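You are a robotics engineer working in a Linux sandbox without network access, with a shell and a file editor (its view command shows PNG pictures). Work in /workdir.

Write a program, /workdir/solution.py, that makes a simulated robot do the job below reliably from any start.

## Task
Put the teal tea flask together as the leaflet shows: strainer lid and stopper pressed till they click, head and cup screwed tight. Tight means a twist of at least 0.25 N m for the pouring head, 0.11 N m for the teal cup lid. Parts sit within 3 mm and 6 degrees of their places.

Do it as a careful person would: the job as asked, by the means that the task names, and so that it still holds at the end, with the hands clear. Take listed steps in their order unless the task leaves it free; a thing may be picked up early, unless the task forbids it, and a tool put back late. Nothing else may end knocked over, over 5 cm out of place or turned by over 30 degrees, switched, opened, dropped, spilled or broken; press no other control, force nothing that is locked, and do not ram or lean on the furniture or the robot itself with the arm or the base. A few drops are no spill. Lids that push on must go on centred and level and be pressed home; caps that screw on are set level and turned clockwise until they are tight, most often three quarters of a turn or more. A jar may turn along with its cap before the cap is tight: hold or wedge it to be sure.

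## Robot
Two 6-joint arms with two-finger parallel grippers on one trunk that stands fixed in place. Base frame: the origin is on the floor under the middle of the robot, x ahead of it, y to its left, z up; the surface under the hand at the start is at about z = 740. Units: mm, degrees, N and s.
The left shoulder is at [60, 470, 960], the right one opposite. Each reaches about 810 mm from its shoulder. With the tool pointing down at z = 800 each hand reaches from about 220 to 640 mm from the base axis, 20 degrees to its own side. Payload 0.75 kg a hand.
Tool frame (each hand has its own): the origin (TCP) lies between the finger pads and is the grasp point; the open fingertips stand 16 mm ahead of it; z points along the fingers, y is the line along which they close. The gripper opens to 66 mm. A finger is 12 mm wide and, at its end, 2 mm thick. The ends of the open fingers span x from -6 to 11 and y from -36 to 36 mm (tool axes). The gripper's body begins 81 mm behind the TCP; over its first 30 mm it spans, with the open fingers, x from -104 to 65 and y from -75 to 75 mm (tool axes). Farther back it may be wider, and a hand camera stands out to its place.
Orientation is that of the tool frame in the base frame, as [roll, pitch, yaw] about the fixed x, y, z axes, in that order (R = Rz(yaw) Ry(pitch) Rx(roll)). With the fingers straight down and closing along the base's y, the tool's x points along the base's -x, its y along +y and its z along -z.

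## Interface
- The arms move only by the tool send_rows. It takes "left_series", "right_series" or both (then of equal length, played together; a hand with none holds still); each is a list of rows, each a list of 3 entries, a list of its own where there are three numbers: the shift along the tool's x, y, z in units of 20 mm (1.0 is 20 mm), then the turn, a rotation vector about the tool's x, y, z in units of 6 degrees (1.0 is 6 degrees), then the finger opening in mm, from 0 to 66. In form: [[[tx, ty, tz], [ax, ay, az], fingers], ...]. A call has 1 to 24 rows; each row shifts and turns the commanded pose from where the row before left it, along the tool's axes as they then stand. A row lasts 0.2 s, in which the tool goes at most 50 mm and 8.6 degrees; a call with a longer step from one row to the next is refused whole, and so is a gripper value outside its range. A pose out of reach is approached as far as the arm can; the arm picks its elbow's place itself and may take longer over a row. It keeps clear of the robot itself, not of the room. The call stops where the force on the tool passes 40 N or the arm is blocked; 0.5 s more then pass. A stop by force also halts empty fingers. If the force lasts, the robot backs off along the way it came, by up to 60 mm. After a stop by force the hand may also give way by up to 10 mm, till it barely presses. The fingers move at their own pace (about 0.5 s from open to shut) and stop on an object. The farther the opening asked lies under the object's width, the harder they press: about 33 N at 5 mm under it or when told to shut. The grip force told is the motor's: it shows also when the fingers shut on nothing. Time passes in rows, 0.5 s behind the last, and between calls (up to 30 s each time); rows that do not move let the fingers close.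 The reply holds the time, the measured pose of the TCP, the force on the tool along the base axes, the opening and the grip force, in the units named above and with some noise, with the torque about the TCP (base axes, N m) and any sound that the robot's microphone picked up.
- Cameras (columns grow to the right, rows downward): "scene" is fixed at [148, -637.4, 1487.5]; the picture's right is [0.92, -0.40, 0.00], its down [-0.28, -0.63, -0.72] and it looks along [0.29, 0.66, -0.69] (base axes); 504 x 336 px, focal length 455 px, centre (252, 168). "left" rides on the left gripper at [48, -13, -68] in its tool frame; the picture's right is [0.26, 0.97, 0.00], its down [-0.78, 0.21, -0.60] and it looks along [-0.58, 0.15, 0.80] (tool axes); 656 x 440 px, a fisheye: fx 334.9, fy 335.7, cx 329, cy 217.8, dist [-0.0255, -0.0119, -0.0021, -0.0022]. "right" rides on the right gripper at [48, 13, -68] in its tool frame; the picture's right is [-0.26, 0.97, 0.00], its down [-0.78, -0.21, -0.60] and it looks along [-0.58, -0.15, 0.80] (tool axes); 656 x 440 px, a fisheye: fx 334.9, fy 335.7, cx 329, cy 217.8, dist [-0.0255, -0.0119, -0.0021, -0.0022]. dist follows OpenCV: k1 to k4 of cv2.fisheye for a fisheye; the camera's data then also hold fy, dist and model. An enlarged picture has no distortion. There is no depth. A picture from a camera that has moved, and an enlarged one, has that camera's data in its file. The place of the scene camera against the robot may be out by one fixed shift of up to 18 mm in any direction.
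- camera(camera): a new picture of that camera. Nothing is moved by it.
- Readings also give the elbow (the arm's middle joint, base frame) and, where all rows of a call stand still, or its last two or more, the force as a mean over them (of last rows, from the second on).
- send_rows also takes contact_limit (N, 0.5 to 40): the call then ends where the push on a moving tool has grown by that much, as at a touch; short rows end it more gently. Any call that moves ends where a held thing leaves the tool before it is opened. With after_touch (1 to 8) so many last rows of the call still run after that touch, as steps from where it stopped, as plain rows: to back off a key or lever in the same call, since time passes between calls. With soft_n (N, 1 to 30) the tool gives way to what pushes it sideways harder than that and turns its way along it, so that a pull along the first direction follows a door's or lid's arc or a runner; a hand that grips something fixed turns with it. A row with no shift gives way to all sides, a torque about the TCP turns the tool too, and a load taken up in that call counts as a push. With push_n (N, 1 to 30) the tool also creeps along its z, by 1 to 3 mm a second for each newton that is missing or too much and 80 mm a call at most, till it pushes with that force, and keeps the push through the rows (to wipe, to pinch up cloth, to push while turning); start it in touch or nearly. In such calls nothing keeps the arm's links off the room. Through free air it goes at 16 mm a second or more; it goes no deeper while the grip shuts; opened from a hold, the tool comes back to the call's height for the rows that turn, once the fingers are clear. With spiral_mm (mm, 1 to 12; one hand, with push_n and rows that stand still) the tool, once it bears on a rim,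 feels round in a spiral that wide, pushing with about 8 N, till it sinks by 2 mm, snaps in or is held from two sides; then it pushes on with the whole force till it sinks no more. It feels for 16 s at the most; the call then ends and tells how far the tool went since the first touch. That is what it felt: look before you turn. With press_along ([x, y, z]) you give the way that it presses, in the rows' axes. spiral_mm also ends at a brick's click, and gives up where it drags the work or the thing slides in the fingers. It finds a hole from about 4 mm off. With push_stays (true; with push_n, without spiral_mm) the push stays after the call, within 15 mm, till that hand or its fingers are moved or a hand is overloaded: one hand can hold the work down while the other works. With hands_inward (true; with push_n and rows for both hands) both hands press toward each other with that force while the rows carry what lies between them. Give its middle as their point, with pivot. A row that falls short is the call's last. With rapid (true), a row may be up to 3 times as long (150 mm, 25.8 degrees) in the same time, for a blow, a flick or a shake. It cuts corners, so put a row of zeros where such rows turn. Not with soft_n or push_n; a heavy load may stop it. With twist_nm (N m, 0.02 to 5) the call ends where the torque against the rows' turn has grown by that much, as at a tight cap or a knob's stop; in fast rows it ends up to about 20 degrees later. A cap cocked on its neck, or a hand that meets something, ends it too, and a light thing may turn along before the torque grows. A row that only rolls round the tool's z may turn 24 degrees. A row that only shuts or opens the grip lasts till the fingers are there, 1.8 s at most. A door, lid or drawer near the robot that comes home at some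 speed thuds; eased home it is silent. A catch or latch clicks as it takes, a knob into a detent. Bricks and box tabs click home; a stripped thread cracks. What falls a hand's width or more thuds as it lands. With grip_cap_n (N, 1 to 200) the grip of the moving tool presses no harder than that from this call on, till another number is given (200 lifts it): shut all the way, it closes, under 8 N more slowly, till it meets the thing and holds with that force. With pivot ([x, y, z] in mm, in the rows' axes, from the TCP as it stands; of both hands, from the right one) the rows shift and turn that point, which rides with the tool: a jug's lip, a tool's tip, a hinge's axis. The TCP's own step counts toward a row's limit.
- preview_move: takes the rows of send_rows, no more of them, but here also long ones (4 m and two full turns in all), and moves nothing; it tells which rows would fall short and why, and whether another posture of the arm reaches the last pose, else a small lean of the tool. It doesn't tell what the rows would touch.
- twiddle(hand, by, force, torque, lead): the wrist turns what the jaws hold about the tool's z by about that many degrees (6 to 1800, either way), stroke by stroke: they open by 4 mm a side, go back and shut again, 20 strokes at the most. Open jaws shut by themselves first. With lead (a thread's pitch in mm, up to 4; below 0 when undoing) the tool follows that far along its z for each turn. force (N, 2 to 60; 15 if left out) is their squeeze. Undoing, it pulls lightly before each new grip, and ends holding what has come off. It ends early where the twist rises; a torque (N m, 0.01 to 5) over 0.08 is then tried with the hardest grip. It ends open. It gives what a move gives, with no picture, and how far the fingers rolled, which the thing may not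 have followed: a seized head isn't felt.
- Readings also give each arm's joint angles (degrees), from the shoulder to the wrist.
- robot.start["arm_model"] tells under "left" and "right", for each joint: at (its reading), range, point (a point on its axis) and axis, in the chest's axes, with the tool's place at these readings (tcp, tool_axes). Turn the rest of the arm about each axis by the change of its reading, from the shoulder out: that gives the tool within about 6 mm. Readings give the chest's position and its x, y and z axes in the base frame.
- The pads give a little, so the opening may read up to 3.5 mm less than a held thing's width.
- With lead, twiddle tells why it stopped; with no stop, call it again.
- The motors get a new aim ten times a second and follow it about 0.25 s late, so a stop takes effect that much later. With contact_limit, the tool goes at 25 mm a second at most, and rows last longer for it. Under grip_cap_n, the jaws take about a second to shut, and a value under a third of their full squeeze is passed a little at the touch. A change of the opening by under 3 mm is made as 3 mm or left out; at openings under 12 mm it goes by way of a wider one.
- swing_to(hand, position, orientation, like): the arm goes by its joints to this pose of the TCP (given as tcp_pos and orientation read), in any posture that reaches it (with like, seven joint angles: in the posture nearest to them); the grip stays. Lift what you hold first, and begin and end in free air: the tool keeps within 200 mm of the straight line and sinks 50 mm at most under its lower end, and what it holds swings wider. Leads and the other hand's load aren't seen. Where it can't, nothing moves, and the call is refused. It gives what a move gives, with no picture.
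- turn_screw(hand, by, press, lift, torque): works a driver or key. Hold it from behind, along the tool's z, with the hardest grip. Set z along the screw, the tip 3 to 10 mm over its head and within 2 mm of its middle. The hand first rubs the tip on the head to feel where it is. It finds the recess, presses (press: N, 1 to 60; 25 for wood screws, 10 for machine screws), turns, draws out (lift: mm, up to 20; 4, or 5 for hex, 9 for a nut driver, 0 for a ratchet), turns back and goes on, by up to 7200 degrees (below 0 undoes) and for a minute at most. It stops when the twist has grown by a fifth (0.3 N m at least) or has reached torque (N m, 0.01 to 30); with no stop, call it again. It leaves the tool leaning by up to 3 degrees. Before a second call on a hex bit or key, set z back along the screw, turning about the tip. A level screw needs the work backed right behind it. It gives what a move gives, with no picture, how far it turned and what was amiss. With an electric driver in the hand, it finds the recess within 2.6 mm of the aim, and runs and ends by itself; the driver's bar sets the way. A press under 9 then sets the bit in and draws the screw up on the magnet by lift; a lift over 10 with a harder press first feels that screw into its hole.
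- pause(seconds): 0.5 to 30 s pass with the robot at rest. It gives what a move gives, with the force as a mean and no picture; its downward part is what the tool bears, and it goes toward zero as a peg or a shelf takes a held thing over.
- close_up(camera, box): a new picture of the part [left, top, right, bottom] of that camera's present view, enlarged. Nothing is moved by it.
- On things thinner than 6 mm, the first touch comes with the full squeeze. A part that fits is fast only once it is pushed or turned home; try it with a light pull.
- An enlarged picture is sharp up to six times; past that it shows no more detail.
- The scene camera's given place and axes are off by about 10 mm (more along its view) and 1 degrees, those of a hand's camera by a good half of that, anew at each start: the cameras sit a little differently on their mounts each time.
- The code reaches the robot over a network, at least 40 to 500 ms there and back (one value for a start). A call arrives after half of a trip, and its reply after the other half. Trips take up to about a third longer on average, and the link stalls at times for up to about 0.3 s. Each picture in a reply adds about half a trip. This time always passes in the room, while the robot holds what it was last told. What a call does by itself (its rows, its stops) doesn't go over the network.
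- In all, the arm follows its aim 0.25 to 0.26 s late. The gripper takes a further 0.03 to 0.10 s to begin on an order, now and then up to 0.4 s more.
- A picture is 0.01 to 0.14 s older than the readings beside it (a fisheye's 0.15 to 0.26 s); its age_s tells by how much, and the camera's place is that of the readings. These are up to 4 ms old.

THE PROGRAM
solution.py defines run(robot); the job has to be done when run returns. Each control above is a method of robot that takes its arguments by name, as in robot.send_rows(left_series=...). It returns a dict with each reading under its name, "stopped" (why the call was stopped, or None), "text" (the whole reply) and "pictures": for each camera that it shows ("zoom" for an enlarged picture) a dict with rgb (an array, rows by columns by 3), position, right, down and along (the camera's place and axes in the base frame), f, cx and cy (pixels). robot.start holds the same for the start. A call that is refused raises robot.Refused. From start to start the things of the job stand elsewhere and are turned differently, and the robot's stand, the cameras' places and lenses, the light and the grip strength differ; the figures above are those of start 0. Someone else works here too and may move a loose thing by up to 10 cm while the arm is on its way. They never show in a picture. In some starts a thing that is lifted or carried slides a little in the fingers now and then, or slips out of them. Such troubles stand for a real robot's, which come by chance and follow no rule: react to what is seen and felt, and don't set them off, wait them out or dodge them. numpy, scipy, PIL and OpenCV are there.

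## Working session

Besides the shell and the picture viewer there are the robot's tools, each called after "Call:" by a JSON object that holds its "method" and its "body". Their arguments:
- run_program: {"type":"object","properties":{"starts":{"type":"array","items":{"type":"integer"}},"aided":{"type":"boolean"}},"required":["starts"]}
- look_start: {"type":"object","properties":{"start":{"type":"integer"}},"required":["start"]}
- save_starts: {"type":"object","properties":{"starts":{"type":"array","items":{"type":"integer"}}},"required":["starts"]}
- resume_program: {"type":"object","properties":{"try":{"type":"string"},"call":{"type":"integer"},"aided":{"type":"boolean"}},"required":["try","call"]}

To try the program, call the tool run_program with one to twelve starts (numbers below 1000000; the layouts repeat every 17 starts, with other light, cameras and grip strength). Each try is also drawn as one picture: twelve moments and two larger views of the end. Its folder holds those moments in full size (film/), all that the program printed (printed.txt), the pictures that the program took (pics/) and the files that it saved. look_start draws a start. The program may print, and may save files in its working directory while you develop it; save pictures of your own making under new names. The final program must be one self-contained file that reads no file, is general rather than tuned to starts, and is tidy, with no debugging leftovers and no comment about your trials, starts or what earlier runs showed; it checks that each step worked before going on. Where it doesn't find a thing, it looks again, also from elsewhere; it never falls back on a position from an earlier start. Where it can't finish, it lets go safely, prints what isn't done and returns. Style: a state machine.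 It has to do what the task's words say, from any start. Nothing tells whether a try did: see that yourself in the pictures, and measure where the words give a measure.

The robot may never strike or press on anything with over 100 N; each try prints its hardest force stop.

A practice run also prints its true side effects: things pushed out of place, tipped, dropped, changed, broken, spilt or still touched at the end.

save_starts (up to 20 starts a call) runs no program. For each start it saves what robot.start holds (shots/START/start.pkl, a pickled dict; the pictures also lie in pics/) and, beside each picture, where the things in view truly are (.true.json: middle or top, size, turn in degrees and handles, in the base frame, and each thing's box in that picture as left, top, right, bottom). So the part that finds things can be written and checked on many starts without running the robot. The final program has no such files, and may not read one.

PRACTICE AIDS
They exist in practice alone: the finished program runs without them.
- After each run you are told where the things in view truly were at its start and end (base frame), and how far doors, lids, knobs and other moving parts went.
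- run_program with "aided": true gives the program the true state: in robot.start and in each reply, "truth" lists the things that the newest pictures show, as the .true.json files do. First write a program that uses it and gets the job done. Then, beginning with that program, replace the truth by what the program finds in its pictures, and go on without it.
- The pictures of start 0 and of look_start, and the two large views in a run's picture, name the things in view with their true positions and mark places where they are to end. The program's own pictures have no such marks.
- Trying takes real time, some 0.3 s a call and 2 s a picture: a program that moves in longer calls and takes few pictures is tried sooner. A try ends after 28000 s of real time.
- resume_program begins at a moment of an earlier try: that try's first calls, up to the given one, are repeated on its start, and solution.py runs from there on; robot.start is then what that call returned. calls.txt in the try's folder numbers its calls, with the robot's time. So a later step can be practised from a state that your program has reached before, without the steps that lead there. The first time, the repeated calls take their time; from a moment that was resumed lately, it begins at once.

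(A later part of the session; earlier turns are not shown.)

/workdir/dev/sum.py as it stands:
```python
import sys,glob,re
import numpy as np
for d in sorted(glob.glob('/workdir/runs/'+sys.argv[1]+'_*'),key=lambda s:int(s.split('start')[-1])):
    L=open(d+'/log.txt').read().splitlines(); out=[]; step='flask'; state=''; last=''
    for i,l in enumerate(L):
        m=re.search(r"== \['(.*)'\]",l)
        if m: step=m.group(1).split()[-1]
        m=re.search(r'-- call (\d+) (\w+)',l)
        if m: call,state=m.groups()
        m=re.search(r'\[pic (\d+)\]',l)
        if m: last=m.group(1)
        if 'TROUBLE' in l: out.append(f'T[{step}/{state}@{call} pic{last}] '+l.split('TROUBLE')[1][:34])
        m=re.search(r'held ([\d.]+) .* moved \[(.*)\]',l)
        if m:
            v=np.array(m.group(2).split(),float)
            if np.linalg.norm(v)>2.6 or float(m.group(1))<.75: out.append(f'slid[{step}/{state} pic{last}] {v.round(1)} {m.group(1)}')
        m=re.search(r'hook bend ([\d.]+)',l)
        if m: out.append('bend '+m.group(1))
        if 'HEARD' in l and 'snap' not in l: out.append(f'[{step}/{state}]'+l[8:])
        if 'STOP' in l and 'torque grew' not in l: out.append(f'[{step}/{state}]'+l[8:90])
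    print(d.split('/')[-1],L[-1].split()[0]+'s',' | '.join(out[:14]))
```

Call:
{"method": "run_program", "body": {"starts": [120,121,122,123,124,125,126,127,128,129,130,131]}}

```text
start 120: the program ran to its end; ended at 1045 s after 531 calls; force stops 0; side effects: none; picture: runs/050_start120/film.png
truly, at the start (base frame, mm): teal flask body middle [510.0, 53.0, 802.0], turned -151.0 degrees; grip sleeve middle [674.0, 278.0, 765.0], turned -86.0 degrees; orange seal middle [397.0, 184.0, 754.0], turned -80.0 degrees; carry ring middle [379.0, 282.0, 755.0], turned 100.0 degrees; leaf basket middle [312.0, 57.0, 770.0], turned -158.0 degrees; strainer lid middle [512.0, 210.0, 750.0], turned 61.0 degrees; pouring head middle [374.0, -350.0, 764.0], turned 13.0 degrees; red stopper middle [595.0, 52.0, 749.0], turned -175.0 degrees; teal cup lid middle [440.0, -73.0, 765.0], turned -167.0 degrees; ring rest middle [387.0, 238.0, 746.0], turned -80.0 degrees
truly, at the end (base frame, mm): teal flask body middle [279.0, -44.0, 802.0], turned 177.0 degrees; grip sleeve middle [279.0, -44.0, 775.0], turned -149.0 degrees; orange seal middle [278.0, -44.0, 842.0], turned -109.0 degrees; carry ring middle [279.0, -29.0, 847.0], turned 85.0 degrees; leaf basket middle [278.0, -44.0, 844.0], turned -135.0 degrees; strainer lid middle [278.0, -44.0, 879.0], turned 64.0 degrees; pouring head middle [279.0, -44.0, 874.0], turned 46.0 degrees; red stopper middle [279.0, -44.0, 902.0], turned 154.0 degrees; teal cup lid middle [279.0, -44.0, 892.0], turned 13.0 degrees; ring rest middle [387.0, 238.0, 746.0], turned -80.0 degrees
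The strainer lid has clicked.
The pouring head is tight at 0.43 N m.
The red stopper has clicked.
The cup lid is tight at 0.33 N m.
The flask is put together.

start 121: the program ran to its end; ended at 977 s after 513 calls; force stops 0; side effects: none; picture: runs/050_start121/film.png
truly, at the start (base frame, mm): teal flask body middle [510.0, 61.0, 802.0], turned -147.0 degrees; grip sleeve middle [322.0, 182.0, 765.0], turned 143.0 degrees; orange seal middle [438.0, 259.0, 754.0], turned -117.0 degrees; carry ring middle [483.0, 348.0, 755.0], turned 63.0 degrees; leaf basket middle [322.0, 11.0, 770.0], turned 3.0 degrees; strainer lid middle [540.0, 177.0, 750.0], turned -4.0 degrees; pouring head middle [458.0, -31.0, 764.0], turned 18.0 degrees; red stopper middle [365.0, -222.0, 749.0], turned 147.0 degrees; teal cup lid middle [531.0, -253.0, 765.0], turned -44.0 degrees; ring rest middle [463.0, 308.0, 746.0], turned -117.0 degrees
truly, at the end (base frame, mm): teal flask body middle [331.0, 97.0, 802.0], turned -158.0 degrees; grip sleeve middle [331.0, 97.0, 775.0], turned 142.0 degrees; carry ring middle [344.0, 90.0, 847.0], turned -29.0 degrees; strainer lid middle [331.0, 97.0, 879.0], turned 35.0 degrees; pouring head middle [331.0, 97.0, 874.0], turned 13.0 degrees; teal cup lid middle [331.0, 97.0, 892.0], turned 177.0 degrees; ring rest middle [462.0, 308.0, 746.0], turned -117.0 degrees
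The strainer lid has clicked.
The pouring head is tight at 0.41 N m.
The red stopper has clicked.
The cup lid is tight at 0.29 N m.
The flask is put together.

start 122: the program ran to its end; ended at 832 s after 510 calls; force stops 0; side effects: none; picture: runs/050_start122/film.png
truly, at the start (base frame, mm): teal flask body middle [503.0, -98.0, 802.0], turned 137.0 degrees; grip sleeve middle [306.0, 143.0, 765.0], turned 79.0 degrees; orange seal middle [505.0, 257.0, 754.0], turned -72.0 degrees; carry ring middle [474.0, 352.0, 755.0], turned 108.0 degrees; leaf basket middle [378.0, -97.0, 770.0], turned 15.0 degrees; strainer lid middle [424.0, 143.0, 750.0], turned 48.0 degrees; pouring head middle [470.0, 34.0, 764.0], turned 165.0 degrees; red stopper middle [382.0, -12.0, 749.0], turned 107.0 degrees; teal cup lid middle [405.0, -174.0, 765.0], turned -23.0 degrees; ring rest middle [488.0, 310.0, 746.0], turned -72.0 degrees
truly, at the end (base frame, mm): teal flask body middle [279.0, 17.0, 802.0], turned 160.0 degrees; grip sleeve middle [278.0, 17.0, 775.0], turned 35.0 degrees; carry ring middle [273.0, 31.0, 847.0], turned 112.0 degrees; pouring head middle [279.0, 17.0, 874.0], turned 145.0 degrees; teal cup lid middle [279.0, 17.0, 892.0], turned -176.0 degrees; ring rest middle [487.0, 309.0, 746.0], turned -72.0 degrees
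The strainer lid has clicked.
The pouring head is tight at 0.46 N m.
The red stopper has clicked.
The cup lid is tight at 0.27 N m.
The flask is put together.

start 123: the program ran to its end; ended at 966 s after 531 calls; force stops 0; side effects: none; picture: runs/050_start123/film.png
truly, at the start (base frame, mm): teal flask body middle [322.0, 65.0, 802.0], turned -32.0 degrees; grip sleeve middle [441.0, 128.0, 765.0], turned 5.0 degrees; orange seal middle [478.0, 230.0, 754.0], turned -89.0 degrees; carry ring middle [477.0, 329.0, 755.0], turned 91.0 degrees; leaf basket middle [563.0, 31.0, 770.0], turned -64.0 degrees; strainer lid middle [358.0, 439.0, 750.0], turned -22.0 degrees; pouring head middle [378.0, -49.0, 764.0], turned -18.0 degrees; red stopper middle [558.0, -73.0, 749.0], turned 132.0 degrees; teal cup lid middle [459.0, -284.0, 765.0], turned -71.0 degrees; ring rest middle [478.0, 285.0, 746.0], turned -89.0 degrees
truly, at the end (base frame, mm): teal flask body middle [306.0, 80.0, 802.0], turned -27.0 degrees; grip sleeve middle [306.0, 80.0, 775.0], turned -1.0 degrees; orange seal middle [306.0, 80.0, 842.0], turned -117.0 degrees; carry ring middle [301.0, 93.0, 847.0], turned 107.0 degrees; leaf basket middle [590.0, -68.0, 768.0], turned -60.0 degrees; strainer lid middle [358.0, 439.0, 750.0], turned -22.0 degrees; pouring head middle [378.0, -49.0, 764.0], turned -18.0 degrees; red stopper middle [557.0, -73.0, 749.0], turned 132.0 degrees; teal cup lid middle [459.0, -284.0, 765.0], turned -71.0 degrees; ring rest middle [478.0, 285.0, 746.0], turned -89.0 degrees
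Trouble: the fingers didn't close on the leaf basket
Trouble: the leaf basket isn't to be seen on the flask
Trouble: the right arm was stopped in row 7 (right hand): the held thing left the tool; the commanded pose is now the measured one
Trouble: a part isn't where it was last seen
Trouble: a part isn't where it was last seen
Trouble: the leaf basket isn't to be seen on the flask
Trouble: no hand has room to take the leaf basket
Not done: leaf basket, strainer lid, pouring head, red stopper, cup lid

start 124: the program ran to its end; ended at 876 s after 498 calls; force stops 0; side effects: none; picture: runs/050_start124/film.png
truly, at the start (base frame, mm): teal flask body middle [528.0, -294.0, 802.0], turned 85.0 degrees; grip sleeve middle [431.0, -78.0, 765.0], turned 158.0 degrees; orange seal middle [339.0, 118.0, 754.0], turned -81.0 degrees; carry ring middle [323.0, 217.0, 755.0], turned 99.0 degrees; leaf basket middle [566.0, -179.0, 770.0], turned -111.0 degrees; strainer lid middle [591.0, 164.0, 750.0], turned -112.0 degrees; pouring head middle [443.0, 76.0, 764.0], turned 31.0 degrees; red stopper middle [446.0, -270.0, 749.0], turned -58.0 degrees; teal cup lid middle [313.0, -236.0, 765.0], turned 22.0 degrees; ring rest middle [330.0, 173.0, 746.0], turned -81.0 degrees; leaflet middle [754.0, -116.0, 873.0], turned -82.0 degrees
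truly, at the end (base frame, mm): teal flask body middle [271.0, 24.0, 802.0], turned 152.0 degrees; grip sleeve middle [272.0, 24.0, 775.0], turned -176.0 degrees; orange seal middle [272.0, 24.0, 842.0], turned 172.0 degrees; carry ring middle [271.0, 38.0, 847.0], turned 93.0 degrees; leaf basket middle [271.0, 23.0, 844.0], turned -53.0 degrees; pouring head middle [271.0, 24.0, 874.0], turned 5.0 degrees; red stopper middle [271.0, 24.0, 902.0], turned -26.0 degrees; teal cup lid middle [271.0, 24.0, 892.0], turned -134.0 degrees; ring rest middle [330.0, 173.0, 746.0], turned -81.0 degrees
The strainer lid has clicked.
The pouring head is tight at 0.42 N m.
The red stopper has clicked.
The cup lid is tight at 0.28 N m.
The flask is put together.

start 125: the program ran to its end; ended at 834 s after 517 calls; force stops 0; side effects: none; picture: runs/050_start125/film.png
truly, at the start (base frame, mm): teal flask body middle [456.0, 87.0, 802.0], turned 6.0 degrees; grip sleeve middle [455.0, -52.0, 765.0], turned 169.0 degrees; orange seal middle [521.0, 309.0, 754.0], turned -92.0 degrees; carry ring middle [524.0, 408.0, 755.0], turned 88.0 degrees; leaf basket middle [327.0, -11.0, 770.0], turned -3.0 degrees; strainer lid middle [588.0, 111.0, 750.0], turned -174.0 degrees; pouring head middle [383.0, 191.0, 764.0], turned 151.0 degrees; red stopper middle [543.0, -41.0, 749.0], turned 9.0 degrees; teal cup lid middle [563.0, -159.0, 765.0], turned -152.0 degrees; ring rest middle [523.0, 364.0, 746.0], turned -92.0 degrees; leaflet middle [739.0, 55.0, 873.0], turned -87.0 degrees
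truly, at the end (base frame, mm): teal flask body middle [284.0, 61.0, 802.0], turned -26.0 degrees; grip sleeve middle [284.0, 61.0, 775.0], turned 177.0 degrees; carry ring middle [284.0, 75.0, 847.0], turned 94.0 degrees; strainer lid middle [285.0, 61.0, 879.0], turned 115.0 degrees; pouring head middle [284.0, 61.0, 874.0], turned 116.0 degrees; red stopper middle [284.0, 61.0, 902.0], turned 43.0 degrees; teal cup lid middle [284.0, 61.0, 892.0], turned 81.0 degrees; ring rest middle [523.0, 364.0, 746.0], turned -92.0 degrees
The strainer lid has clicked.
The pouring head is tight at 0.42 N m.
The red stopper has clicked.
The cup lid is tight at 0.32 N m.
The flask is put together.

start 126: the program ran to its end; ended at 887 s after 541 calls; force stops 0; side effects: none; picture: runs/050_start126/film.png
truly, at the start (base frame, mm): teal flask body middle [547.0, -208.0, 802.0], turned 63.0 degrees; grip sleeve middle [556.0, 148.0, 765.0], turned 6.0 degrees; orange seal middle [440.0, 121.0, 754.0], turned -88.0 degrees; carry ring middle [437.0, 220.0, 755.0], turned 92.0 degrees; leaf basket middle [408.0, 25.0, 770.0], turned 85.0 degrees; strainer lid middle [531.0, 14.0, 750.0], turned -149.0 degrees; pouring head middle [335.0, 146.0, 764.0], turned 107.0 degrees; red stopper middle [471.0, -63.0, 749.0], turned 100.0 degrees; teal cup lid middle [250.0, -17.0, 765.0], turned -164.0 degrees; ring rest middle [438.0, 176.0, 746.0], turned -88.0 degrees
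truly, at the end (base frame, mm): teal flask body middle [274.0, -46.0, 802.0], turned 128.0 degrees; grip sleeve middle [274.0, -46.0, 775.0], turned -52.0 degrees; orange seal middle [273.0, -45.0, 842.0], turned -104.0 degrees; carry ring middle [277.0, -31.0, 847.0], turned 78.0 degrees; leaf basket middle [274.0, -46.0, 844.0], turned 69.0 degrees; strainer lid middle [274.0, -46.0, 879.0], turned -175.0 degrees; pouring head middle [274.0, -46.0, 874.0], turned 86.0 degrees; red stopper middle [274.0, -46.0, 902.0], turned 119.0 degrees; teal cup lid middle [274.0, -46.0, 892.0], turned -95.0 degrees; ring rest middle [438.0, 176.0, 746.0], turned -88.0 degrees
The strainer lid has clicked.
The pouring head is tight at 0.43 N m.
The red stopper has clicked.
The cup lid is tight at 0.32 N m.
The flask is put together.

start 127: the program ran to its end; ended at 904 s after 527 calls; force stops 0; side effects: none; picture: runs/050_start127/film.png
truly, at the start (base frame, mm): teal flask body middle [389.0, 59.0, 802.0], turned 66.0 degrees; grip sleeve middle [567.0, 7.0, 765.0], turned 174.0 degrees; orange seal middle [482.0, 155.0, 754.0], turned -62.0 degrees; carry ring middle [435.0, 243.0, 755.0], turned 118.0 degrees; leaf basket middle [542.0, -93.0, 770.0], turned 130.0 degrees; strainer lid middle [484.0, 10.0, 750.0], turned -62.0 degrees; pouring head middle [371.0, -206.0, 764.0], turned -165.0 degrees; red stopper middle [549.0, -381.0, 749.0], turned 58.0 degrees; teal cup lid middle [481.0, -185.0, 765.0], turned 129.0 degrees; ring rest middle [456.0, 203.0, 746.0], turned -62.0 degrees
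truly, at the end (base frame, mm): teal flask body middle [314.0, -20.0, 802.0], turned 64.0 degrees; grip sleeve middle [313.0, -20.0, 775.0], turned 154.0 degrees; orange seal middle [314.0, -20.0, 842.0], turned -74.0 degrees; carry ring middle [312.0, -6.0, 847.0], turned 96.0 degrees; pouring head middle [314.0, -20.0, 874.0], turned -149.0 degrees; teal cup lid middle [314.0, -20.0, 892.0], turned -24.0 degrees; ring rest middle [456.0, 203.0, 746.0], turned -62.0 degrees
The strainer lid has clicked.
The pouring head is tight at 0.43 N m.
The red stopper has clicked.
The cup lid is tight at 0.30 N m.
The flask is put together.

start 128: the program ran to its end; ended at 1103 s after 644 calls; force stops 0; side effects: none; picture: runs/050_start128/film.png
truly, at the start (base frame, mm): teal flask body middle [453.0, -16.0, 802.0], turned -51.0 degrees; grip sleeve middle [306.0, 237.0, 765.0], turned -168.0 degrees; orange seal middle [525.0, 195.0, 754.0], turned -68.0 degrees; carry ring middle [488.0, 287.0, 755.0], turned 112.0 degrees; leaf basket middle [615.0, -141.0, 770.0], turned 141.0 degrees; strainer lid middle [377.0, 79.0, 750.0], turned 108.0 degrees; pouring head middle [320.0, -311.0, 764.0], turned -46.0 degrees; red stopper middle [547.0, 81.0, 749.0], turned 174.0 degrees; teal cup lid middle [332.0, 0.0, 765.0], turned -96.0 degrees; ring rest middle [505.0, 246.0, 746.0], turned -68.0 degrees
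truly, at the end (base frame, mm): teal flask body middle [282.0, -40.0, 802.0], turned -65.0 degrees; grip sleeve middle [282.0, -41.0, 775.0], turned 179.0 degrees; orange seal middle [282.0, -40.0, 842.0], turned -56.0 degrees; carry ring middle [277.0, -27.0, 847.0], turned 106.0 degrees; leaf basket middle [282.0, -41.0, 844.0], turned 137.0 degrees; strainer lid middle [282.0, -41.0, 879.0], turned 83.0 degrees; pouring head middle [282.0, -40.0, 874.0], turned -14.0 degrees; red stopper middle [282.0, -40.0, 902.0], turned 105.0 degrees; teal cup lid middle [282.0, -40.0, 892.0], turned 120.0 degrees; ring rest middle [504.0, 246.0, 746.0], turned -68.0 degrees
Trouble: the right arm was stopped in row 6 (right hand): the held thing left the tool; the commanded pose is now the measured one
The strainer lid has clicked.
The pouring head is tight at 0.41 N m.
The red stopper has clicked.
The cup lid is tight at 0.29 N m.
The flask is put together.

start 129: the program ran to its end; ended at 1125 s after 597 calls; force stops 0; side effects: none; picture: runs/050_start129/film.png
truly, at the start (base frame, mm): teal flask body middle [420.0, -100.0, 802.0], turned -138.0 degrees; grip sleeve middle [569.0, -24.0, 765.0], turned 42.0 degrees; orange seal middle [466.0, 267.0, 754.0], turned -80.0 degrees; carry ring middle [449.0, 365.0, 755.0], turned 100.0 degrees; leaf basket middle [584.0, 378.0, 770.0], turned -170.0 degrees; strainer lid middle [307.0, 215.0, 750.0], turned -9.0 degrees; pouring head middle [389.0, 5.0, 764.0], turned -106.0 degrees; red stopper middle [446.0, 167.0, 749.0], turned 178.0 degrees; teal cup lid middle [583.0, -297.0, 765.0], turned -103.0 degrees; ring rest middle [457.0, 321.0, 746.0], turned -80.0 degrees
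truly, at the end (base frame, mm): teal flask body middle [280.0, 79.0, 802.0], turned -119.0 degrees; grip sleeve middle [280.0, 79.0, 775.0], turned 20.0 degrees; carry ring middle [278.0, 93.0, 847.0], turned 99.0 degrees; leaf basket middle [280.0, 80.0, 844.0], turned 137.0 degrees; strainer lid middle [280.0, 80.0, 879.0], turned -141.0 degrees; pouring head middle [280.0, 79.0, 874.0], turned -171.0 degrees; red stopper middle [280.0, 79.0, 902.0], turned 155.0 degrees; teal cup lid middle [280.0, 79.0, 892.0], turned 133.0 degrees; ring rest middle [457.0, 321.0, 746.0], turned -80.0 degrees
Trouble: a part isn't where it was last seen
The strainer lid has clicked.
The pouring head is tight at 0.43 N m.
The red stopper has clicked.
The cup lid is tight at 0.32 N m.
The flask is put together.

start 130: the program ran to its end; ended at 1330 s after 613 calls; force stops 0; side effects: none; picture: runs/050_start130/film.png
truly, at the start (base frame, mm): teal flask body middle [481.0, 32.0, 802.0], turned 98.0 degrees; grip sleeve middle [313.0, 344.0, 765.0], turned -25.0 degrees; orange seal middle [461.0, 323.0, 754.0], turned -103.0 degrees; carry ring middle [483.0, 420.0, 755.0], turned 77.0 degrees; leaf basket middle [608.0, 109.0, 770.0], turned 99.0 degrees; strainer lid middle [319.0, 150.0, 750.0], turned -154.0 degrees; pouring head middle [297.0, -152.0, 764.0], turned 173.0 degrees; red stopper middle [367.0, -3.0, 749.0], turned -51.0 degrees; teal cup lid middle [465.0, 150.0, 765.0], turned -3.0 degrees; ring rest middle [473.0, 377.0, 746.0], turned -103.0 degrees
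truly, at the end (base frame, mm): teal flask body middle [340.0, 5.0, 802.0], turned 89.0 degrees; grip sleeve middle [340.0, 5.0, 775.0], turned -68.0 degrees; orange seal middle [340.0, 4.0, 842.0], turned -135.0 degrees; carry ring middle [353.0, -3.0, 847.0], turned -32.0 degrees; pouring head middle [340.0, 5.0, 874.0], turned -131.0 degrees; teal cup lid middle [340.0, 5.0, 892.0], turned 153.0 degrees; ring rest middle [473.0, 377.0, 746.0], turned -103.0 degrees
Trouble: a part isn't where it was last seen
Trouble: the grip sleeve isn't to be seen on the flask
The strainer lid has clicked.
The pouring head is tight at 0.41 N m.
The red stopper has clicked.
The cup lid is tight at 0.33 N m.
The flask is put together.

start 131: the program ran to its end; ended at 1009 s after 537 calls; force stops 0; side effects: none; picture: runs/050_start131/film.png
truly, at the start (base frame, mm): teal flask body middle [353.0, 187.0, 802.0], turned 28.0 degrees; grip sleeve middle [617.0, 411.0, 765.0], turned 173.0 degrees; orange seal middle [506.0, 253.0, 754.0], turned -55.0 degrees; carry ring middle [449.0, 335.0, 755.0], turned 125.0 degrees; leaf basket middle [452.0, 173.0, 770.0], turned 179.0 degrees; strainer lid middle [345.0, 408.0, 750.0], turned -65.0 degrees; pouring head middle [474.0, 70.0, 764.0], turned 152.0 degrees; red stopper middle [551.0, 79.0, 749.0], turned -177.0 degrees; teal cup lid middle [503.0, -55.0, 765.0], turned 151.0 degrees; ring rest middle [474.0, 299.0, 746.0], turned -55.0 degrees; leaflet middle [757.0, 107.0, 873.0], turned -100.0 degrees
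truly, at the end (base frame, mm): teal flask body middle [335.0, 0.0, 802.0], turned 0.0 degrees; grip sleeve middle [335.0, 0.0, 775.0], turned 113.0 degrees; orange seal middle [335.0, 0.0, 842.0], turned -39.0 degrees; carry ring middle [336.0, 15.0, 847.0], turned 85.0 degrees; leaf basket middle [335.0, 0.0, 844.0], turned 153.0 degrees; strainer lid middle [335.0, 0.0, 879.0], turned -122.0 degrees; pouring head middle [335.0, 0.0, 874.0], turned 142.0 degrees; teal cup lid middle [335.0, 0.0, 892.0], turned -56.0 degrees; ring rest middle [474.0, 299.0, 746.0], turned -55.0 degrees
The strainer lid has clicked.
The pouring head is tight at 0.44 N m.
The red stopper has clicked.
The cup lid is tight at 0.30 N m.
The flask is put together.
```

```bash
cd /workdir; md5sum solution.py dev/final_v9.py; ls runs/050_start123; ls runs/050_start123/pics | grep png | tail -130 | tr '\n' ' ' | cut -c1-2500; awk '$4!="send_rows" && $4!="swing_to"' runs/050_start123/calls.txt | tail -95 | awk '{printf "%s:%s:%s ", $1,$2,substr($4,1,3)}'
```

```text
e97bdc5afc0651236a02defb03136991  solution.py
e97bdc5afc0651236a02defb03136991  dev/final_v9.py
calls.txt
film
film.png
pics
printed.txt
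solution.py
000_left.png 000_right.png 000_scene.png 003_zoom.png 005_zoom.png 009_zoom.png 011_zoom.png 016_left.png 020_left.png 024_left.png 028_left.png 034_right.png 038_right.png 042_right.png 046_right.png 053_zoom.png 057_zoom.png 063_zoom.png 069_zoom.png 076_zoom.png 082_zoom.png 084_zoom.png 095_zoom.png 096_zoom.png 099_zoom.png 100_zoom.png 110_zoom.png 124_zoom.png 130_zoom.png 132_zoom.png 142_zoom.png 143_zoom.png 147_zoom.png 148_zoom.png 153_zoom.png 168_zoom.png 174_zoom.png 175_left.png 178_zoom.png 186_zoom.png 187_zoom.png 191_zoom.png 192_zoom.png 195_zoom.png 202_zoom.png 211_zoom.png 218_zoom.png 220_zoom.png 235_left.png 239_left.png 242_left.png 245_left.png 251_right.png 254_right.png 257_right.png 261_right.png 267_zoom.png 279_left.png 282_left.png 286_left.png 289_left.png 294_right.png 297_right.png 301_right.png 304_right.png 309_left.png 312_left.png 316_left.png 321_right.png 324_right.png 327_right.png 334_zoom.png 336_zoom.png 356_left.png 359_left.png 363_left.png 366_left.png 371_right.png 374_right.png 377_right.png 381_right.png 386_left.png 389_left.png 392_left.png 398_right.png 401_right.png 404_right.png 410_zoom.png 423_left.png 426_left.png 429_left.png 433_left.png 438_right.png 441_right.png 444_right.png 447_right.png 452_left.png 456_left.png 459_left.png 464_right.png 467_right.png 470_right.png 477_zoom.png 489_left.png 492_left.png 495_left.png 499_left.png 504_right.png 507_right.png 510_right.png 513_right.png 518_left.png 522_left.png 525_left.png 530_right.png 533_right.png 536_right.png 543_zoom.png 554_left.png 557_left.png 560_left.png 563_left.png 569_right.png 572_right.png 575_right.png 578_right.png 
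119:203.8:clo 122:208.9:clo 123:209.2:clo 128:216.9:clo 141:235.0:clo 147:243.7:clo 148:244.1:cam 150:246.6:clo 158:258.3:clo 159:258.5:clo 162:263.2:clo 163:263.5:clo 166:267.7:clo 172:277.1:clo 181:288.2:clo 187:295.9:clo 189:298.4:clo 203:323.8:cam 206:327.9:cam 209:335.6:cam 212:341.4:cam 217:348.7:cam 220:353.3:cam 223:361.8:cam 226:367.9:cam 232:378.6:clo 243:400.3:cam 246:404.1:cam 249:411.0:cam 252:415.5:cam 257:422.5:cam 260:426.5:cam 263:432.7:cam 266:437.3:cam 271:445.6:cam 274:451.4:cam 277:457.6:cam 282:466.4:cam 285:472.5:cam 288:479.3:cam 294:493.9:clo 296:497.9:clo 315:530.2:cam 318:534.5:cam 321:542.7:cam 324:548.8:cam 329:556.6:cam 332:561.2:cam 335:568.7:cam 338:573.6:cam 343:583.1:cam 346:588.5:cam 349:595.2:cam 354:605.1:cam 357:611.2:cam 360:617.9:cam 366:632.0:clo 378:652.9:cam 381:657.2:cam 384:666.1:cam 387:671.1:cam 392:678.3:cam 395:682.6:cam 398:689.4:cam 401:694.4:cam 406:703.8:cam 409:709.9:cam 412:717.0:cam 417:726.4:cam 420:732.6:cam 423:738.9:cam 429:752.6:clo 441:772.7:cam 444:776.8:cam 447:784.3:cam 450:789.0:cam 455:796.1:cam 458:801.5:cam 461:809.9:cam 464:816.4:cam 469:827.3:cam 472:833.5:cam 475:840.1:cam 480:849.2:cam 483:855.0:cam 486:861.6:cam 492:877.5:clo 503:903.8:cam 506:908.9:cam 509:916.6:cam 512:921.9:cam 517:931.0:cam 520:936.1:cam 523:943.5:cam 526:950.0:cam 
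```

View /workdir/runs/050_start123/film.png

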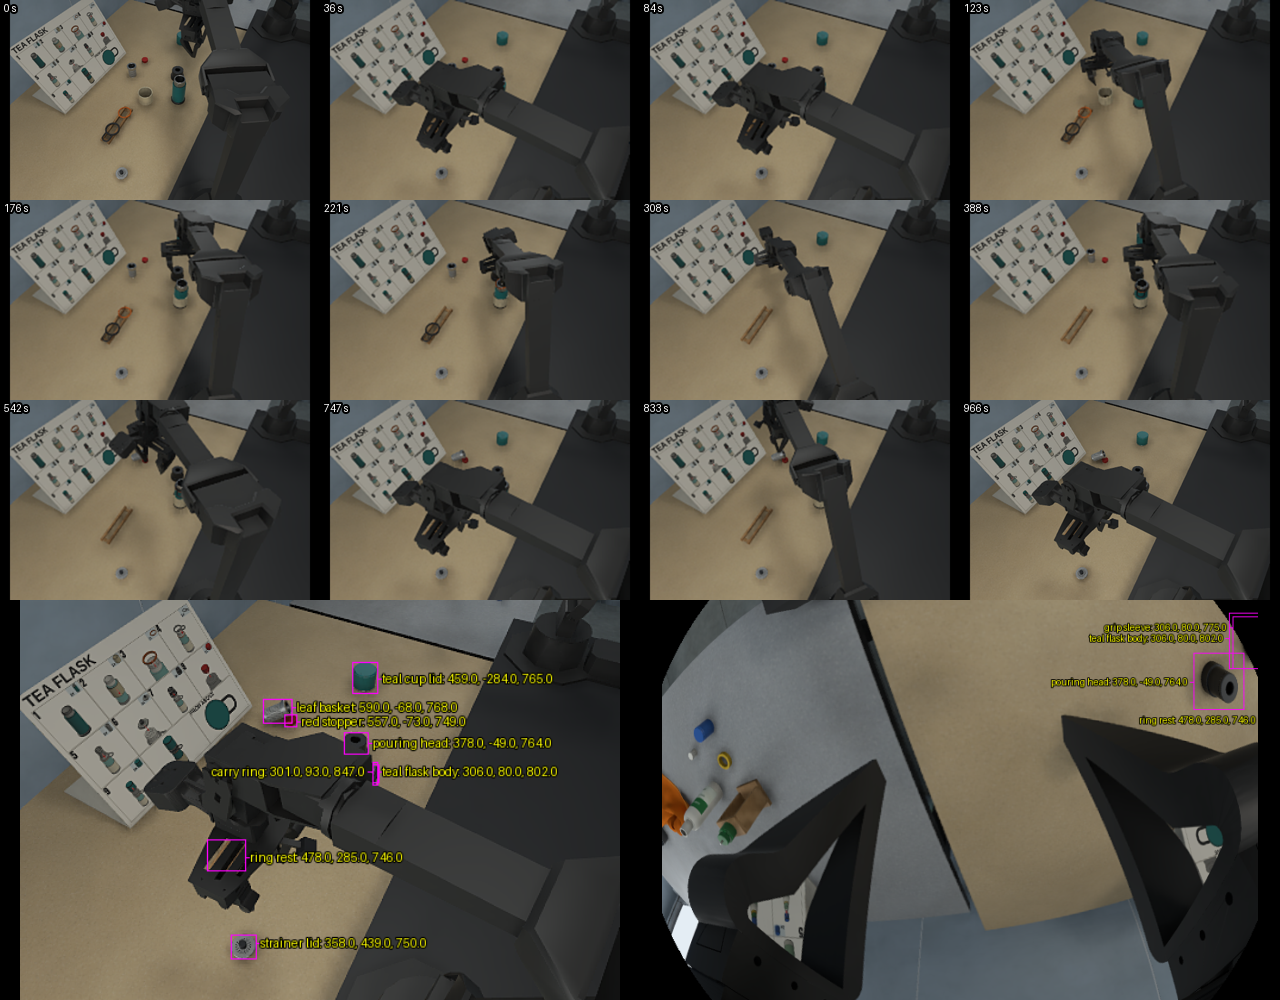

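```bash
cd /workdir && md5sum solution.py dev/final_v9.py && python3 dev/lint.py; wc -l solution.py; grep -nE "open\(|pickle|truth|imwrite|\.save\(|start [0-9]+" solution.py | head; ls runs | grep '^050'; python3 dev/sum.py 050 2>&1 | head -60
```

```text
e97bdc5afc0651236a02defb03136991  solution.py
e97bdc5afc0651236a02defb03136991  dev/final_v9.py
undefined set()
unused set()
1760 solution.py
050_start120
050_start121
050_start122
050_start123
050_start124
050_start125
050_start126
050_start127
050_start128
050_start129
050_start130
050_start131
Traceback (most recent call last):
  File "/workdir/dev/sum.py", line 4, in <module>
    L=open(d+'/log.txt').read().splitlines(); out=[]; step='flask'; state=''; last=''
      ~~~~^^^^^^^^^^^^^^
FileNotFoundError: [Errno 2] No such file or directory: '/workdir/runs/050_start120/log.txt'
```

```bash
cd /workdir && for d in runs/050_*; do echo "=== $d"; cat $d/printed.txt | cut -c1-200 | head -30; done; ls runs/050_start120
```

```text
=== runs/050_start120
The strainer lid has clicked.
The pouring head is tight at 0.43 N m.
The red stopper has clicked.
The cup lid is tight at 0.33 N m.
The flask is put together.
=== runs/050_start121
The strainer lid has clicked.
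The pouring head is tight at 0.41 N m.
The red stopper has clicked.
The cup lid is tight at 0.29 N m.
The flask is put together.
=== runs/050_start122
The strainer lid has clicked.
The pouring head is tight at 0.46 N m.
The red stopper has clicked.
The cup lid is tight at 0.27 N m.
The flask is put together.
=== runs/050_start123
Trouble: the fingers didn't close on the leaf basket
Trouble: the leaf basket isn't to be seen on the flask
Trouble: the right arm was stopped in row 7 (right hand): the held thing left the tool; the commanded pose is now the measured one
Trouble: a part isn't where it was last seen
Trouble: a part isn't where it was last seen
Trouble: the leaf basket isn't to be seen on the flask
Trouble: no hand has room to take the leaf basket
Not done: leaf basket, strainer lid, pouring head, red stopper, cup lid
=== runs/050_start124
The strainer lid has clicked.
The pouring head is tight at 0.42 N m.
The red stopper has clicked.
The cup lid is tight at 0.28 N m.
The flask is put together.
=== runs/050_start125
The strainer lid has clicked.
The pouring head is tight at 0.42 N m.
The red stopper has clicked.
The cup lid is tight at 0.32 N m.
The flask is put together.
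=== runs/050_start126
The strainer lid has clicked.
The pouring head is tight at 0.43 N m.
The red stopper has clicked.
The cup lid is tight at 0.32 N m.
The flask is put together.
=== runs/050_start127
The strainer lid has clicked.
The pouring head is tight at 0.43 N m.
The red stopper has clicked.
The cup lid is tight at 0.30 N m.
The flask is put together.
=== runs/050_start128
Trouble: the right arm was stopped in row 6 (right hand): the held thing left the tool; the commanded pose is now the measured one
The strainer lid has clicked.
The pouring head is tight at 0.41 N m.
The red stopper has clicked.
The cup lid is tight at 0.29 N m.
The flask is put together.
=== runs/050_start129
Trouble: a part isn't where it was last seen
The strainer lid has clicked.
The pouring head is tight at 0.43 N m.
The red stopper has clicked.
The cup lid is tight at 0.32 N m.
The flask is put together.
=== runs/050_start130
Trouble: a part isn't where it was last seen
Trouble: the grip sleeve isn't to be seen on the flask
The strainer lid has clicked.
The pouring head is tight at 0.41 N m.
The red stopper has clicked.
The cup lid is tight at 0.33 N m.
The flask is put together.
=== runs/050_start131
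The strainer lid has clicked.
The pouring head is tight at 0.44 N m.
The red stopper has clicked.
The cup lid is tight at 0.30 N m.
The flask is put together.
calls.txt
film
film.png
pics
printed.txt
solution.py
```

View /workdir/runs/050_start130/film.png

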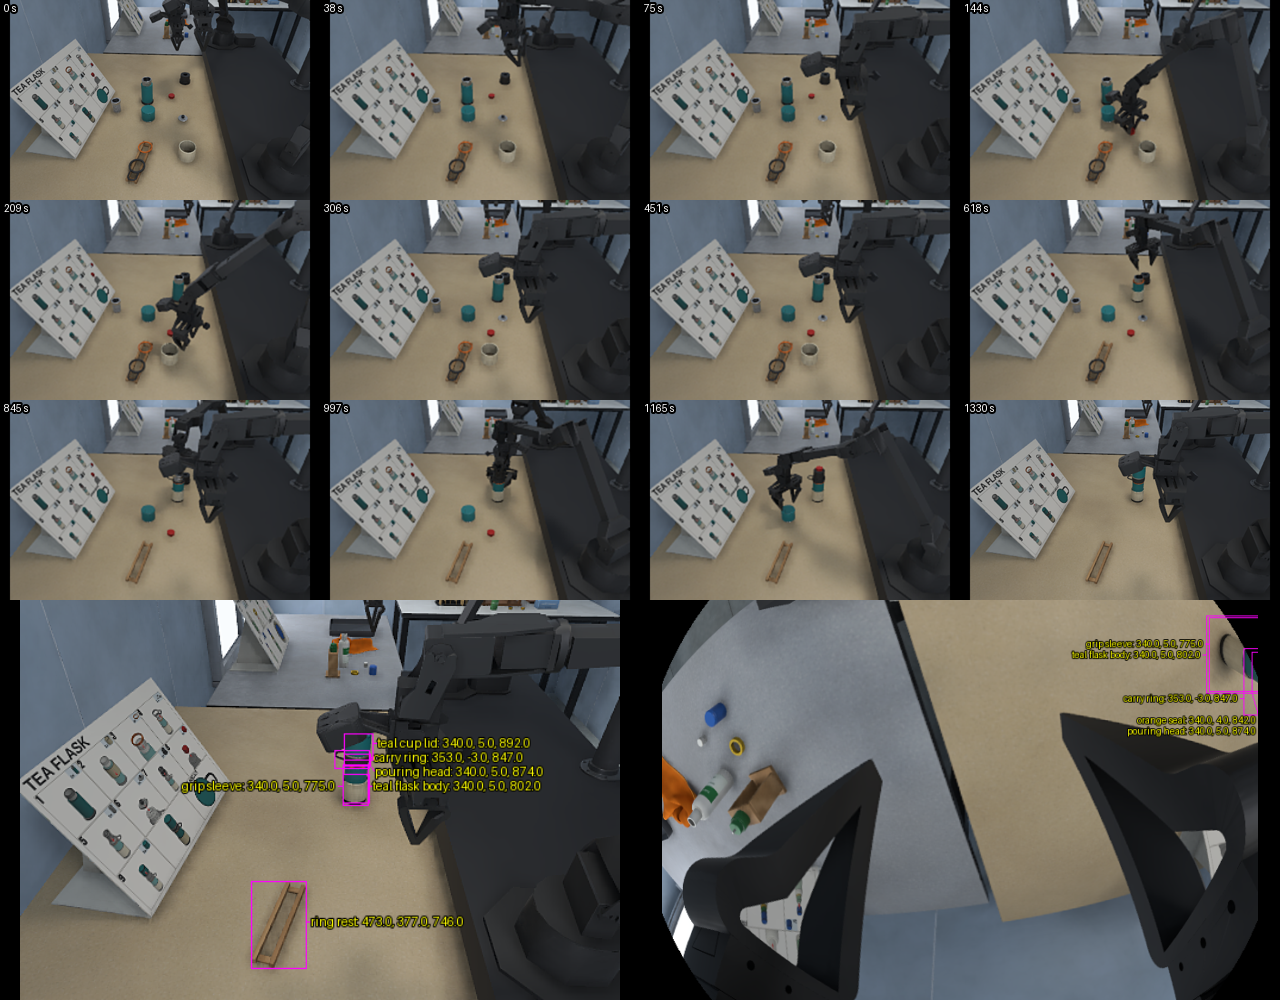

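```bash
cd /workdir && head -c 9000 runs/050_start130/calls.txt | cut -c1-170; echo; ls runs/050_start130/pics | head -60; echo; grep -n -i "left the tool\|thud" runs/050_start128/calls.txt runs/050_start130/calls.txt runs/050_start129/calls.txt runs/050_start123/calls.txt | cut -c1-260
```

```text
1 1.7 s swing_to
2 3.1 s send_rows
3 3.5 s close_up
4 5.0 s send_rows
5 5.4 s close_up
6 9.2 s swing_to
7 10.5 s send_rows
8 10.9 s close_up
9 12.4 s send_rows
10 12.8 s close_up
11 15.2 s send_rows
12 17.4 s swing_to
13 18.7 s send_rows
14 19.1 s camera
15 23.5 s swing_to
16 24.8 s send_rows
17 25.2 s camera
18 31.6 s swing_to
19 32.9 s send_rows
20 33.3 s camera
21 38.0 s swing_to
22 39.3 s send_rows
23 39.7 s camera
24 46.1 s swing_to
25 47.2 s send_rows
26 49.4 s swing_to
27 50.7 s send_rows
28 51.1 s camera
29 55.8 s swing_to
30 57.1 s send_rows
31 57.5 s camera
32 63.3 s swing_to
33 64.6 s send_rows
34 65.0 s camera
35 69.1 s swing_to
36 70.4 s send_rows
37 70.8 s camera
38 75.3 s swing_to
39 106.7 s send_rows
40 109.3 s swing_to
41 111.8 s send_rows
42 113.1 s send_rows
43 113.5 s close_up
44 116.4 s send_rows
45 118.5 s send_rows
46 118.9 s close_up
47 121.8 s send_rows
48 124.0 s send_rows
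49 125.7 s send_rows
50 128.4 s send_rows
51 128.8 s close_up
52 133.8 s send_rows
53 136.2 s swing_to
54 138.7 s send_rows
55 140.0 s send_rows
56 140.6 s close_up
57 143.9 s send_rows
58 146.4 s send_rows
59 147.7 s send_rows
60 150.9 s send_rows
61 151.2 s close_up
62 153.8 s send_rows
63 156.1 s send_rows
64 158.1 s swing_to
65 159.4 s send_rows
66 159.8 s close_up
67 162.9 s send_rows
68 163.3 s close_up
69 166.6 s send_rows
70 168.7 s send_rows
71 170.5 s send_rows
72 173.2 s send_rows
73 173.7 s close_up
74 176.6 s send_rows
75 178.2 s swing_to
76 179.9 s send_rows
77 181.2 s send_rows
78 181.6 s close_up
79 185.0 s send_rows
80 187.6 s send_rows
81 188.9 s send_rows
82 192.0 s send_rows
83 192.4 s close_up
84 195.7 s send_rows
85 197.7 s swing_to
86 199.8 s send_rows
87 201.1 s send_rows
88 201.5 s close_up
89 204.6 s send_rows
90 205.0 s close_up
91 208.8 s send_rows
92 209.9 s swing_to
93 213.3 s send_rows
94 214.4 s swing_to
95 215.5 s send_rows
96 217.6 s send_rows
97 220.4 s send_rows
98 221.9 s swing_to
99 223.0 s send_rows
100 225.0 s swing_to
101 226.4 s send_rows
102 226.8 s camera
103 236.0 s swing_to
104 237.4 s send_rows
105 237.8 s camera
106 251.9 s swing_to
107 253.2 s send_rows
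108 253.6 s camera
109 264.7 s swing_to
110 266.0 s send_rows
111 266.4 s camera
112 278.4 s swing_to
113 279.5 s send_rows
114 281.6 s swing_to
115 282.9 s send_rows
116 283.3 s camera
117 291.9 s swing_to
118 293.2 s send_rows
119 293.6 s camera
120 306.3 s swing_to
121 307.7 s send_rows
122 308.1 s camera
123 316.8 s swing_to
124 318.1 s send_rows
125 318.5 s camera
126 329.3 s swing_to
127 331.1 s send_rows
128 333.3 s swing_to
129 335.0 s send_rows
130 336.3 s send_rows
131 336.7 s close_up
132 348.5 s send_rows
133 349.6 s swing_to
134 352.9 s send_rows
135 354.2 s swing_to
136 355.3 s send_rows
137 357.4 s send_rows
138 359.3 s send_rows
139 361.6 s swing_to
140 362.7 s send_rows
141 364.6 s swing_to
142 365.9 s send_rows
143 366.4 s camera
144 377.0 s swing_to
145 378.3 s send_rows
146 378.7 s camera
147 392.8 s swing_to
148 394.1 s send_rows
149 394.5 s camera
150 403.3 s swing_to
151 404.7 s send_rows
152 405.1 s camera
153 415.7 s swing_to
154 416.8 s send_rows
155 418.7 s swing_to
156 420.0 s send_rows
157 420.4 s camera
158 428.4 s swing_to
159 429.7 s send_rows
160 430.1 s camera
161 440.9 s swing_to
162 442.2 s send_rows
163 442.6 s camera
164 450.9 s swing_to
165 452.2 s send_rows
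166 452.6 s camera
167 462.7 s swing_to
168 464.9 s send_rows
169 466.5 s swing_to
170 468.6 s send_rows
171 469.9 s send_rows
172 470.3 s close_up
173 475.2 s send_rows
174 475.7 s close_up
175 478.8 s send_rows
176 480.3 s send_rows
177 483.1 s send_rows
178 485.4 s send_rows
179 487.8 s swing_to
180 489.6 s send_rows
181 490.9 s send_rows
182 491.3 s close_up
183 492.1 s close_up
184 495.5 s send_rows
185 498.0 s send_rows
186 498.4 s close_up
187 499.3 s close_up
188 501.7 s send_rows
189 503.8 s send_rows
190 505.9 s send_rows
191 508.0 s send_rows
192 510.1 s send_rows
193 512.2 s send_rows
194 514.8 s send_rows
195 515.2 s close_up
196 518.6 s send_rows
197 521.5 s send_rows
198 524.3 s send_rows
199 527.1 s send_rows
200 528.5 s send_rows
201 532.2 s send_rows
202 533.3 s send_rows
203 535.0 s send_rows
204 536.5 s swing_to
205 538.3 s send_rows
206 539.6 s send_rows
207 540.0 s close_up
208 544.0 s send_rows
209 545.8 s swing_to
210 548.1 s send_rows
211 549.4 s send_rows
212 549.8 s close_up
213 553.1 s send_rows
214 553.5 s close_up
215 556.4 s send_rows
216 558.5 s send_rows
217 561.1 s send_rows
218 563.8 s send_rows
219 566.1 s send_rows
220 568.1 s swing_to
221 569.9 s send_rows
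222 571.2 s send_rows
223 571.6 s close_up
224 572.4 s close_up
225 576.2 s send_rows
226 578.5 s send_rows
227 579.0 s close_up
228 579.8 s close_up
229 582.4 s send_rows
230 584.5 s send_rows
231 586.8 s send_rows
232 588.9 s send_rows
233 589.3 s close_up
234 591.9 s send_rows
235 594.0 s send_rows
236 596.3 s send_rows
237 598.4 s send_rows
238 600.5 s send_rows
239 602.6 s send_rows
240 604.7 s send_rows
241 606.8 s send_rows
242 608.9 s send_rows
243 611.0 s send_rows
244 613.2 s send_rows
245 614.5 s send_rows
246 616.6 s send_rows
247 618.1 s send_rows
248 619.6 s swing_to
249 621.3 s send_rows
250 622.6 s send_rows
251 623.0 s close_up
252 625.5 s send_rows
253 627.2 s send_rows
254 629.3 s swing_to
255 631.6 s send_rows
256 632.9 s send_rows
257 633.3 s close_up
258 634.2 s camera
259 637.0 s send_rows
260 637.4 s close_up
261 640.2 s send_rows
262 642.3 s send_rows
263 643.9 s send_rows
264 646.6 s send_rows
265 648.7 s send_rows
266 650.7 s swing_to
267 652.4 s send_rows
268 653.8 s send_rows
269 654.1 s close_up
270 655.0 s close_up
271 658.6 s send_rows
272 660.7 s send_rows
273 661.1 s close_up
274 662.0 s close_up
275 664.5 s send_rows
276 666.6 s send_rows
277 669.0 s send_rows
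278 669.4 s close_up
279 672.0 s send_rows
280 674.1 s send_rows
281 676.6 s send_rows
282 678.5 s send_rows
283 678.9 s close_up
284 681.9 s send_rows
285 683.2 s send_rows
286 685.7 s send_rows
287 686.8 s send_rows
288 688.6 s send_rows
289 690.1 s swing_to
290 691.8 s send_rows
291 693.1 s send_rows
292 693.5 s close_up
293 696.6 s send_rows
294 698.3 s send_rows
295 699.9 s swing_to
296 702.0 s send_rows
297 703.4 s send_rows
298 703.8 s close_up
299 706.9 s send_rows
300 707.3 s close_up
301 710.1 s send_rows
302 712.3 s send_rows
303 714.4 s send_rows
304 716.9 s send_rows
305 719.6 s send_rows
306 721.9 s send_rows
307 724.1 s swing_to
308 725.8 s send_rows
309 727.1 s send_rows
310 727.5 s close_up
311 728.3 s close_up
312 732.1 s send_rows
313 734.3 s send_rows
314 734.7 s close_up
315 735.5 s close_up
316 738.1 s send_rows
317 740.3 s send_rows
318 742.8 s send_rows
319 743.2 s close_up
320 746.5 s send_rows
321 749.4 s send_rows
322 750.8 s send_rows
323 753.7 s send_rows
324 754.8 s send_rows
325 756.5 s send_rows
326 758.4 s swing_to
327 760.1 s send_rows
328 761.4 s send_rows
329 761.8 s close_up
330 766.3 s send_rows
331 769.2 s swing_to
332 771.7 s send_rows
333 773.0 s send_rows
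334 773.4 s close_up
335 776.5 s send_rows
336 776.9 s close_up
337 779.9 s send_rows
338 782.0 s send_rows
339 783.7 s send_rows
340 786.5 s send_rows
341 788.8 s send_rows
342 791.8 s swing_to
343 793.5 s send_rows
344 794.8 s send_rows
345 795.2 s close_up
346 796.0 s close_up
347 799.6 s send_rows
348 801.5 s send_rows
349 801.9 s close_up
350 802.6 s close_up
351 805.0 s send_rows
352 807.1 s send_rows
353 809.6 s send_rows
354 811.0 s send_rows
355 813.3 s send_rows
356 814.6 s send_rows
357 816.3 s send_rows
358 817.9 s swing_to
359 819.6 s send_rows
360 820.9 s send_rows
361 821.4 s close_up
362 826.2 s send_rows
363 828.4 s swing_to
364 829.5 s send_rows
365 832.0 s swing_to
366 833.8 s send_rows
367 835.1 s send_rows
368 835.5 s close_up
369 837.2 s send_rows
370 839.8 s send_rows
371 842.1 s send_rows
372 843.6 s send_rows
373 845.1 s send_rows
374 846.4 s send_rows
375 848.5 s send_rows
376 850.0 s send_rows
377 851.2 s send_rows
378 852.9 s send_rows
379 854.4 s swing_to
380 856.2 s send_rows
381 857.5 s send_rows
382 857.9 s close_up
383 862.0 s send_rows
384 863.8 s send_rows
385 865.6 s swing_to
386 868.1 s send_rows
387 869.4 s send_rows
388 869.8 s close_up
389 873.0 s send_rows
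390 873.4 s close_up
391 876.9 s send_rows
392 878.5 s send_rows
393 881.2 s send_rows
394 883.7 s send_rows
395 886.0 s swing_to
396 887.7 s send_rows
397 889.0 s send_rows
398 889.5 s close_up
399 890.4 s close_up
400 894.6 s send_rows
401 896.9 s send_rows
402 897.3 s close_up
403 898.2 s close_up
404 900.7 s send_rows
405 902.9 s send_rows
406 905.0 s send_rows
407 907.1 s send_rows
408 909.6 s send_rows
409 911.9 s send_rows
410 913.3 s send_rows
411 915.8 s send_rows
412 916.9 s send_rows
413 918.8 s send_rows
414 920.4 s swing_to
415 922.1 s send_rows
416 923.4 s send_rows
417 923.8 s close_up
418 928.8 s send_rows
419 931.0 s swing_to
420 932.1 s send_rows
421 936.0 s swing_to
422 940.0 s send_rows
423 940.4 s close_up
424 943.9 s send_rows
425 946.4 s send_rows
426 948.5 s

000_left.json
000_left.png
000_right.json
000_right.png
000_scene.json
000_scene.png
003_zoom.json
003_zoom.png
005_zoom.json
005_zoom.png
010_zoom.json
010_zoom.png
012_zoom.json
012_zoom.png
017_left.json
017_left.png
021_left.json
021_left.png
025_left.json
025_left.png
029_left.json
029_left.png
035_right.json
035_right.png
040_right.json
040_right.png
044_right.json
044_right.png
048_right.json
048_right.png
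057_zoom.json
057_zoom.png
060_zoom.json
060_zoom.png
067_zoom.json
067_zoom.png
073_zoom.json
073_zoom.png
079_zoom.json
079_zoom.png
085_zoom.json
085_zoom.png
088_zoom.json
088_zoom.png
094_zoom.json
094_zoom.png
099_zoom.json
099_zoom.png
105_zoom.json
105_zoom.png
111_zoom.json
111_zoom.png
113_zoom.json
113_zoom.png
127_left.json
127_left.png
131_left.json
131_left.png
135_left.json
135_left.png
```

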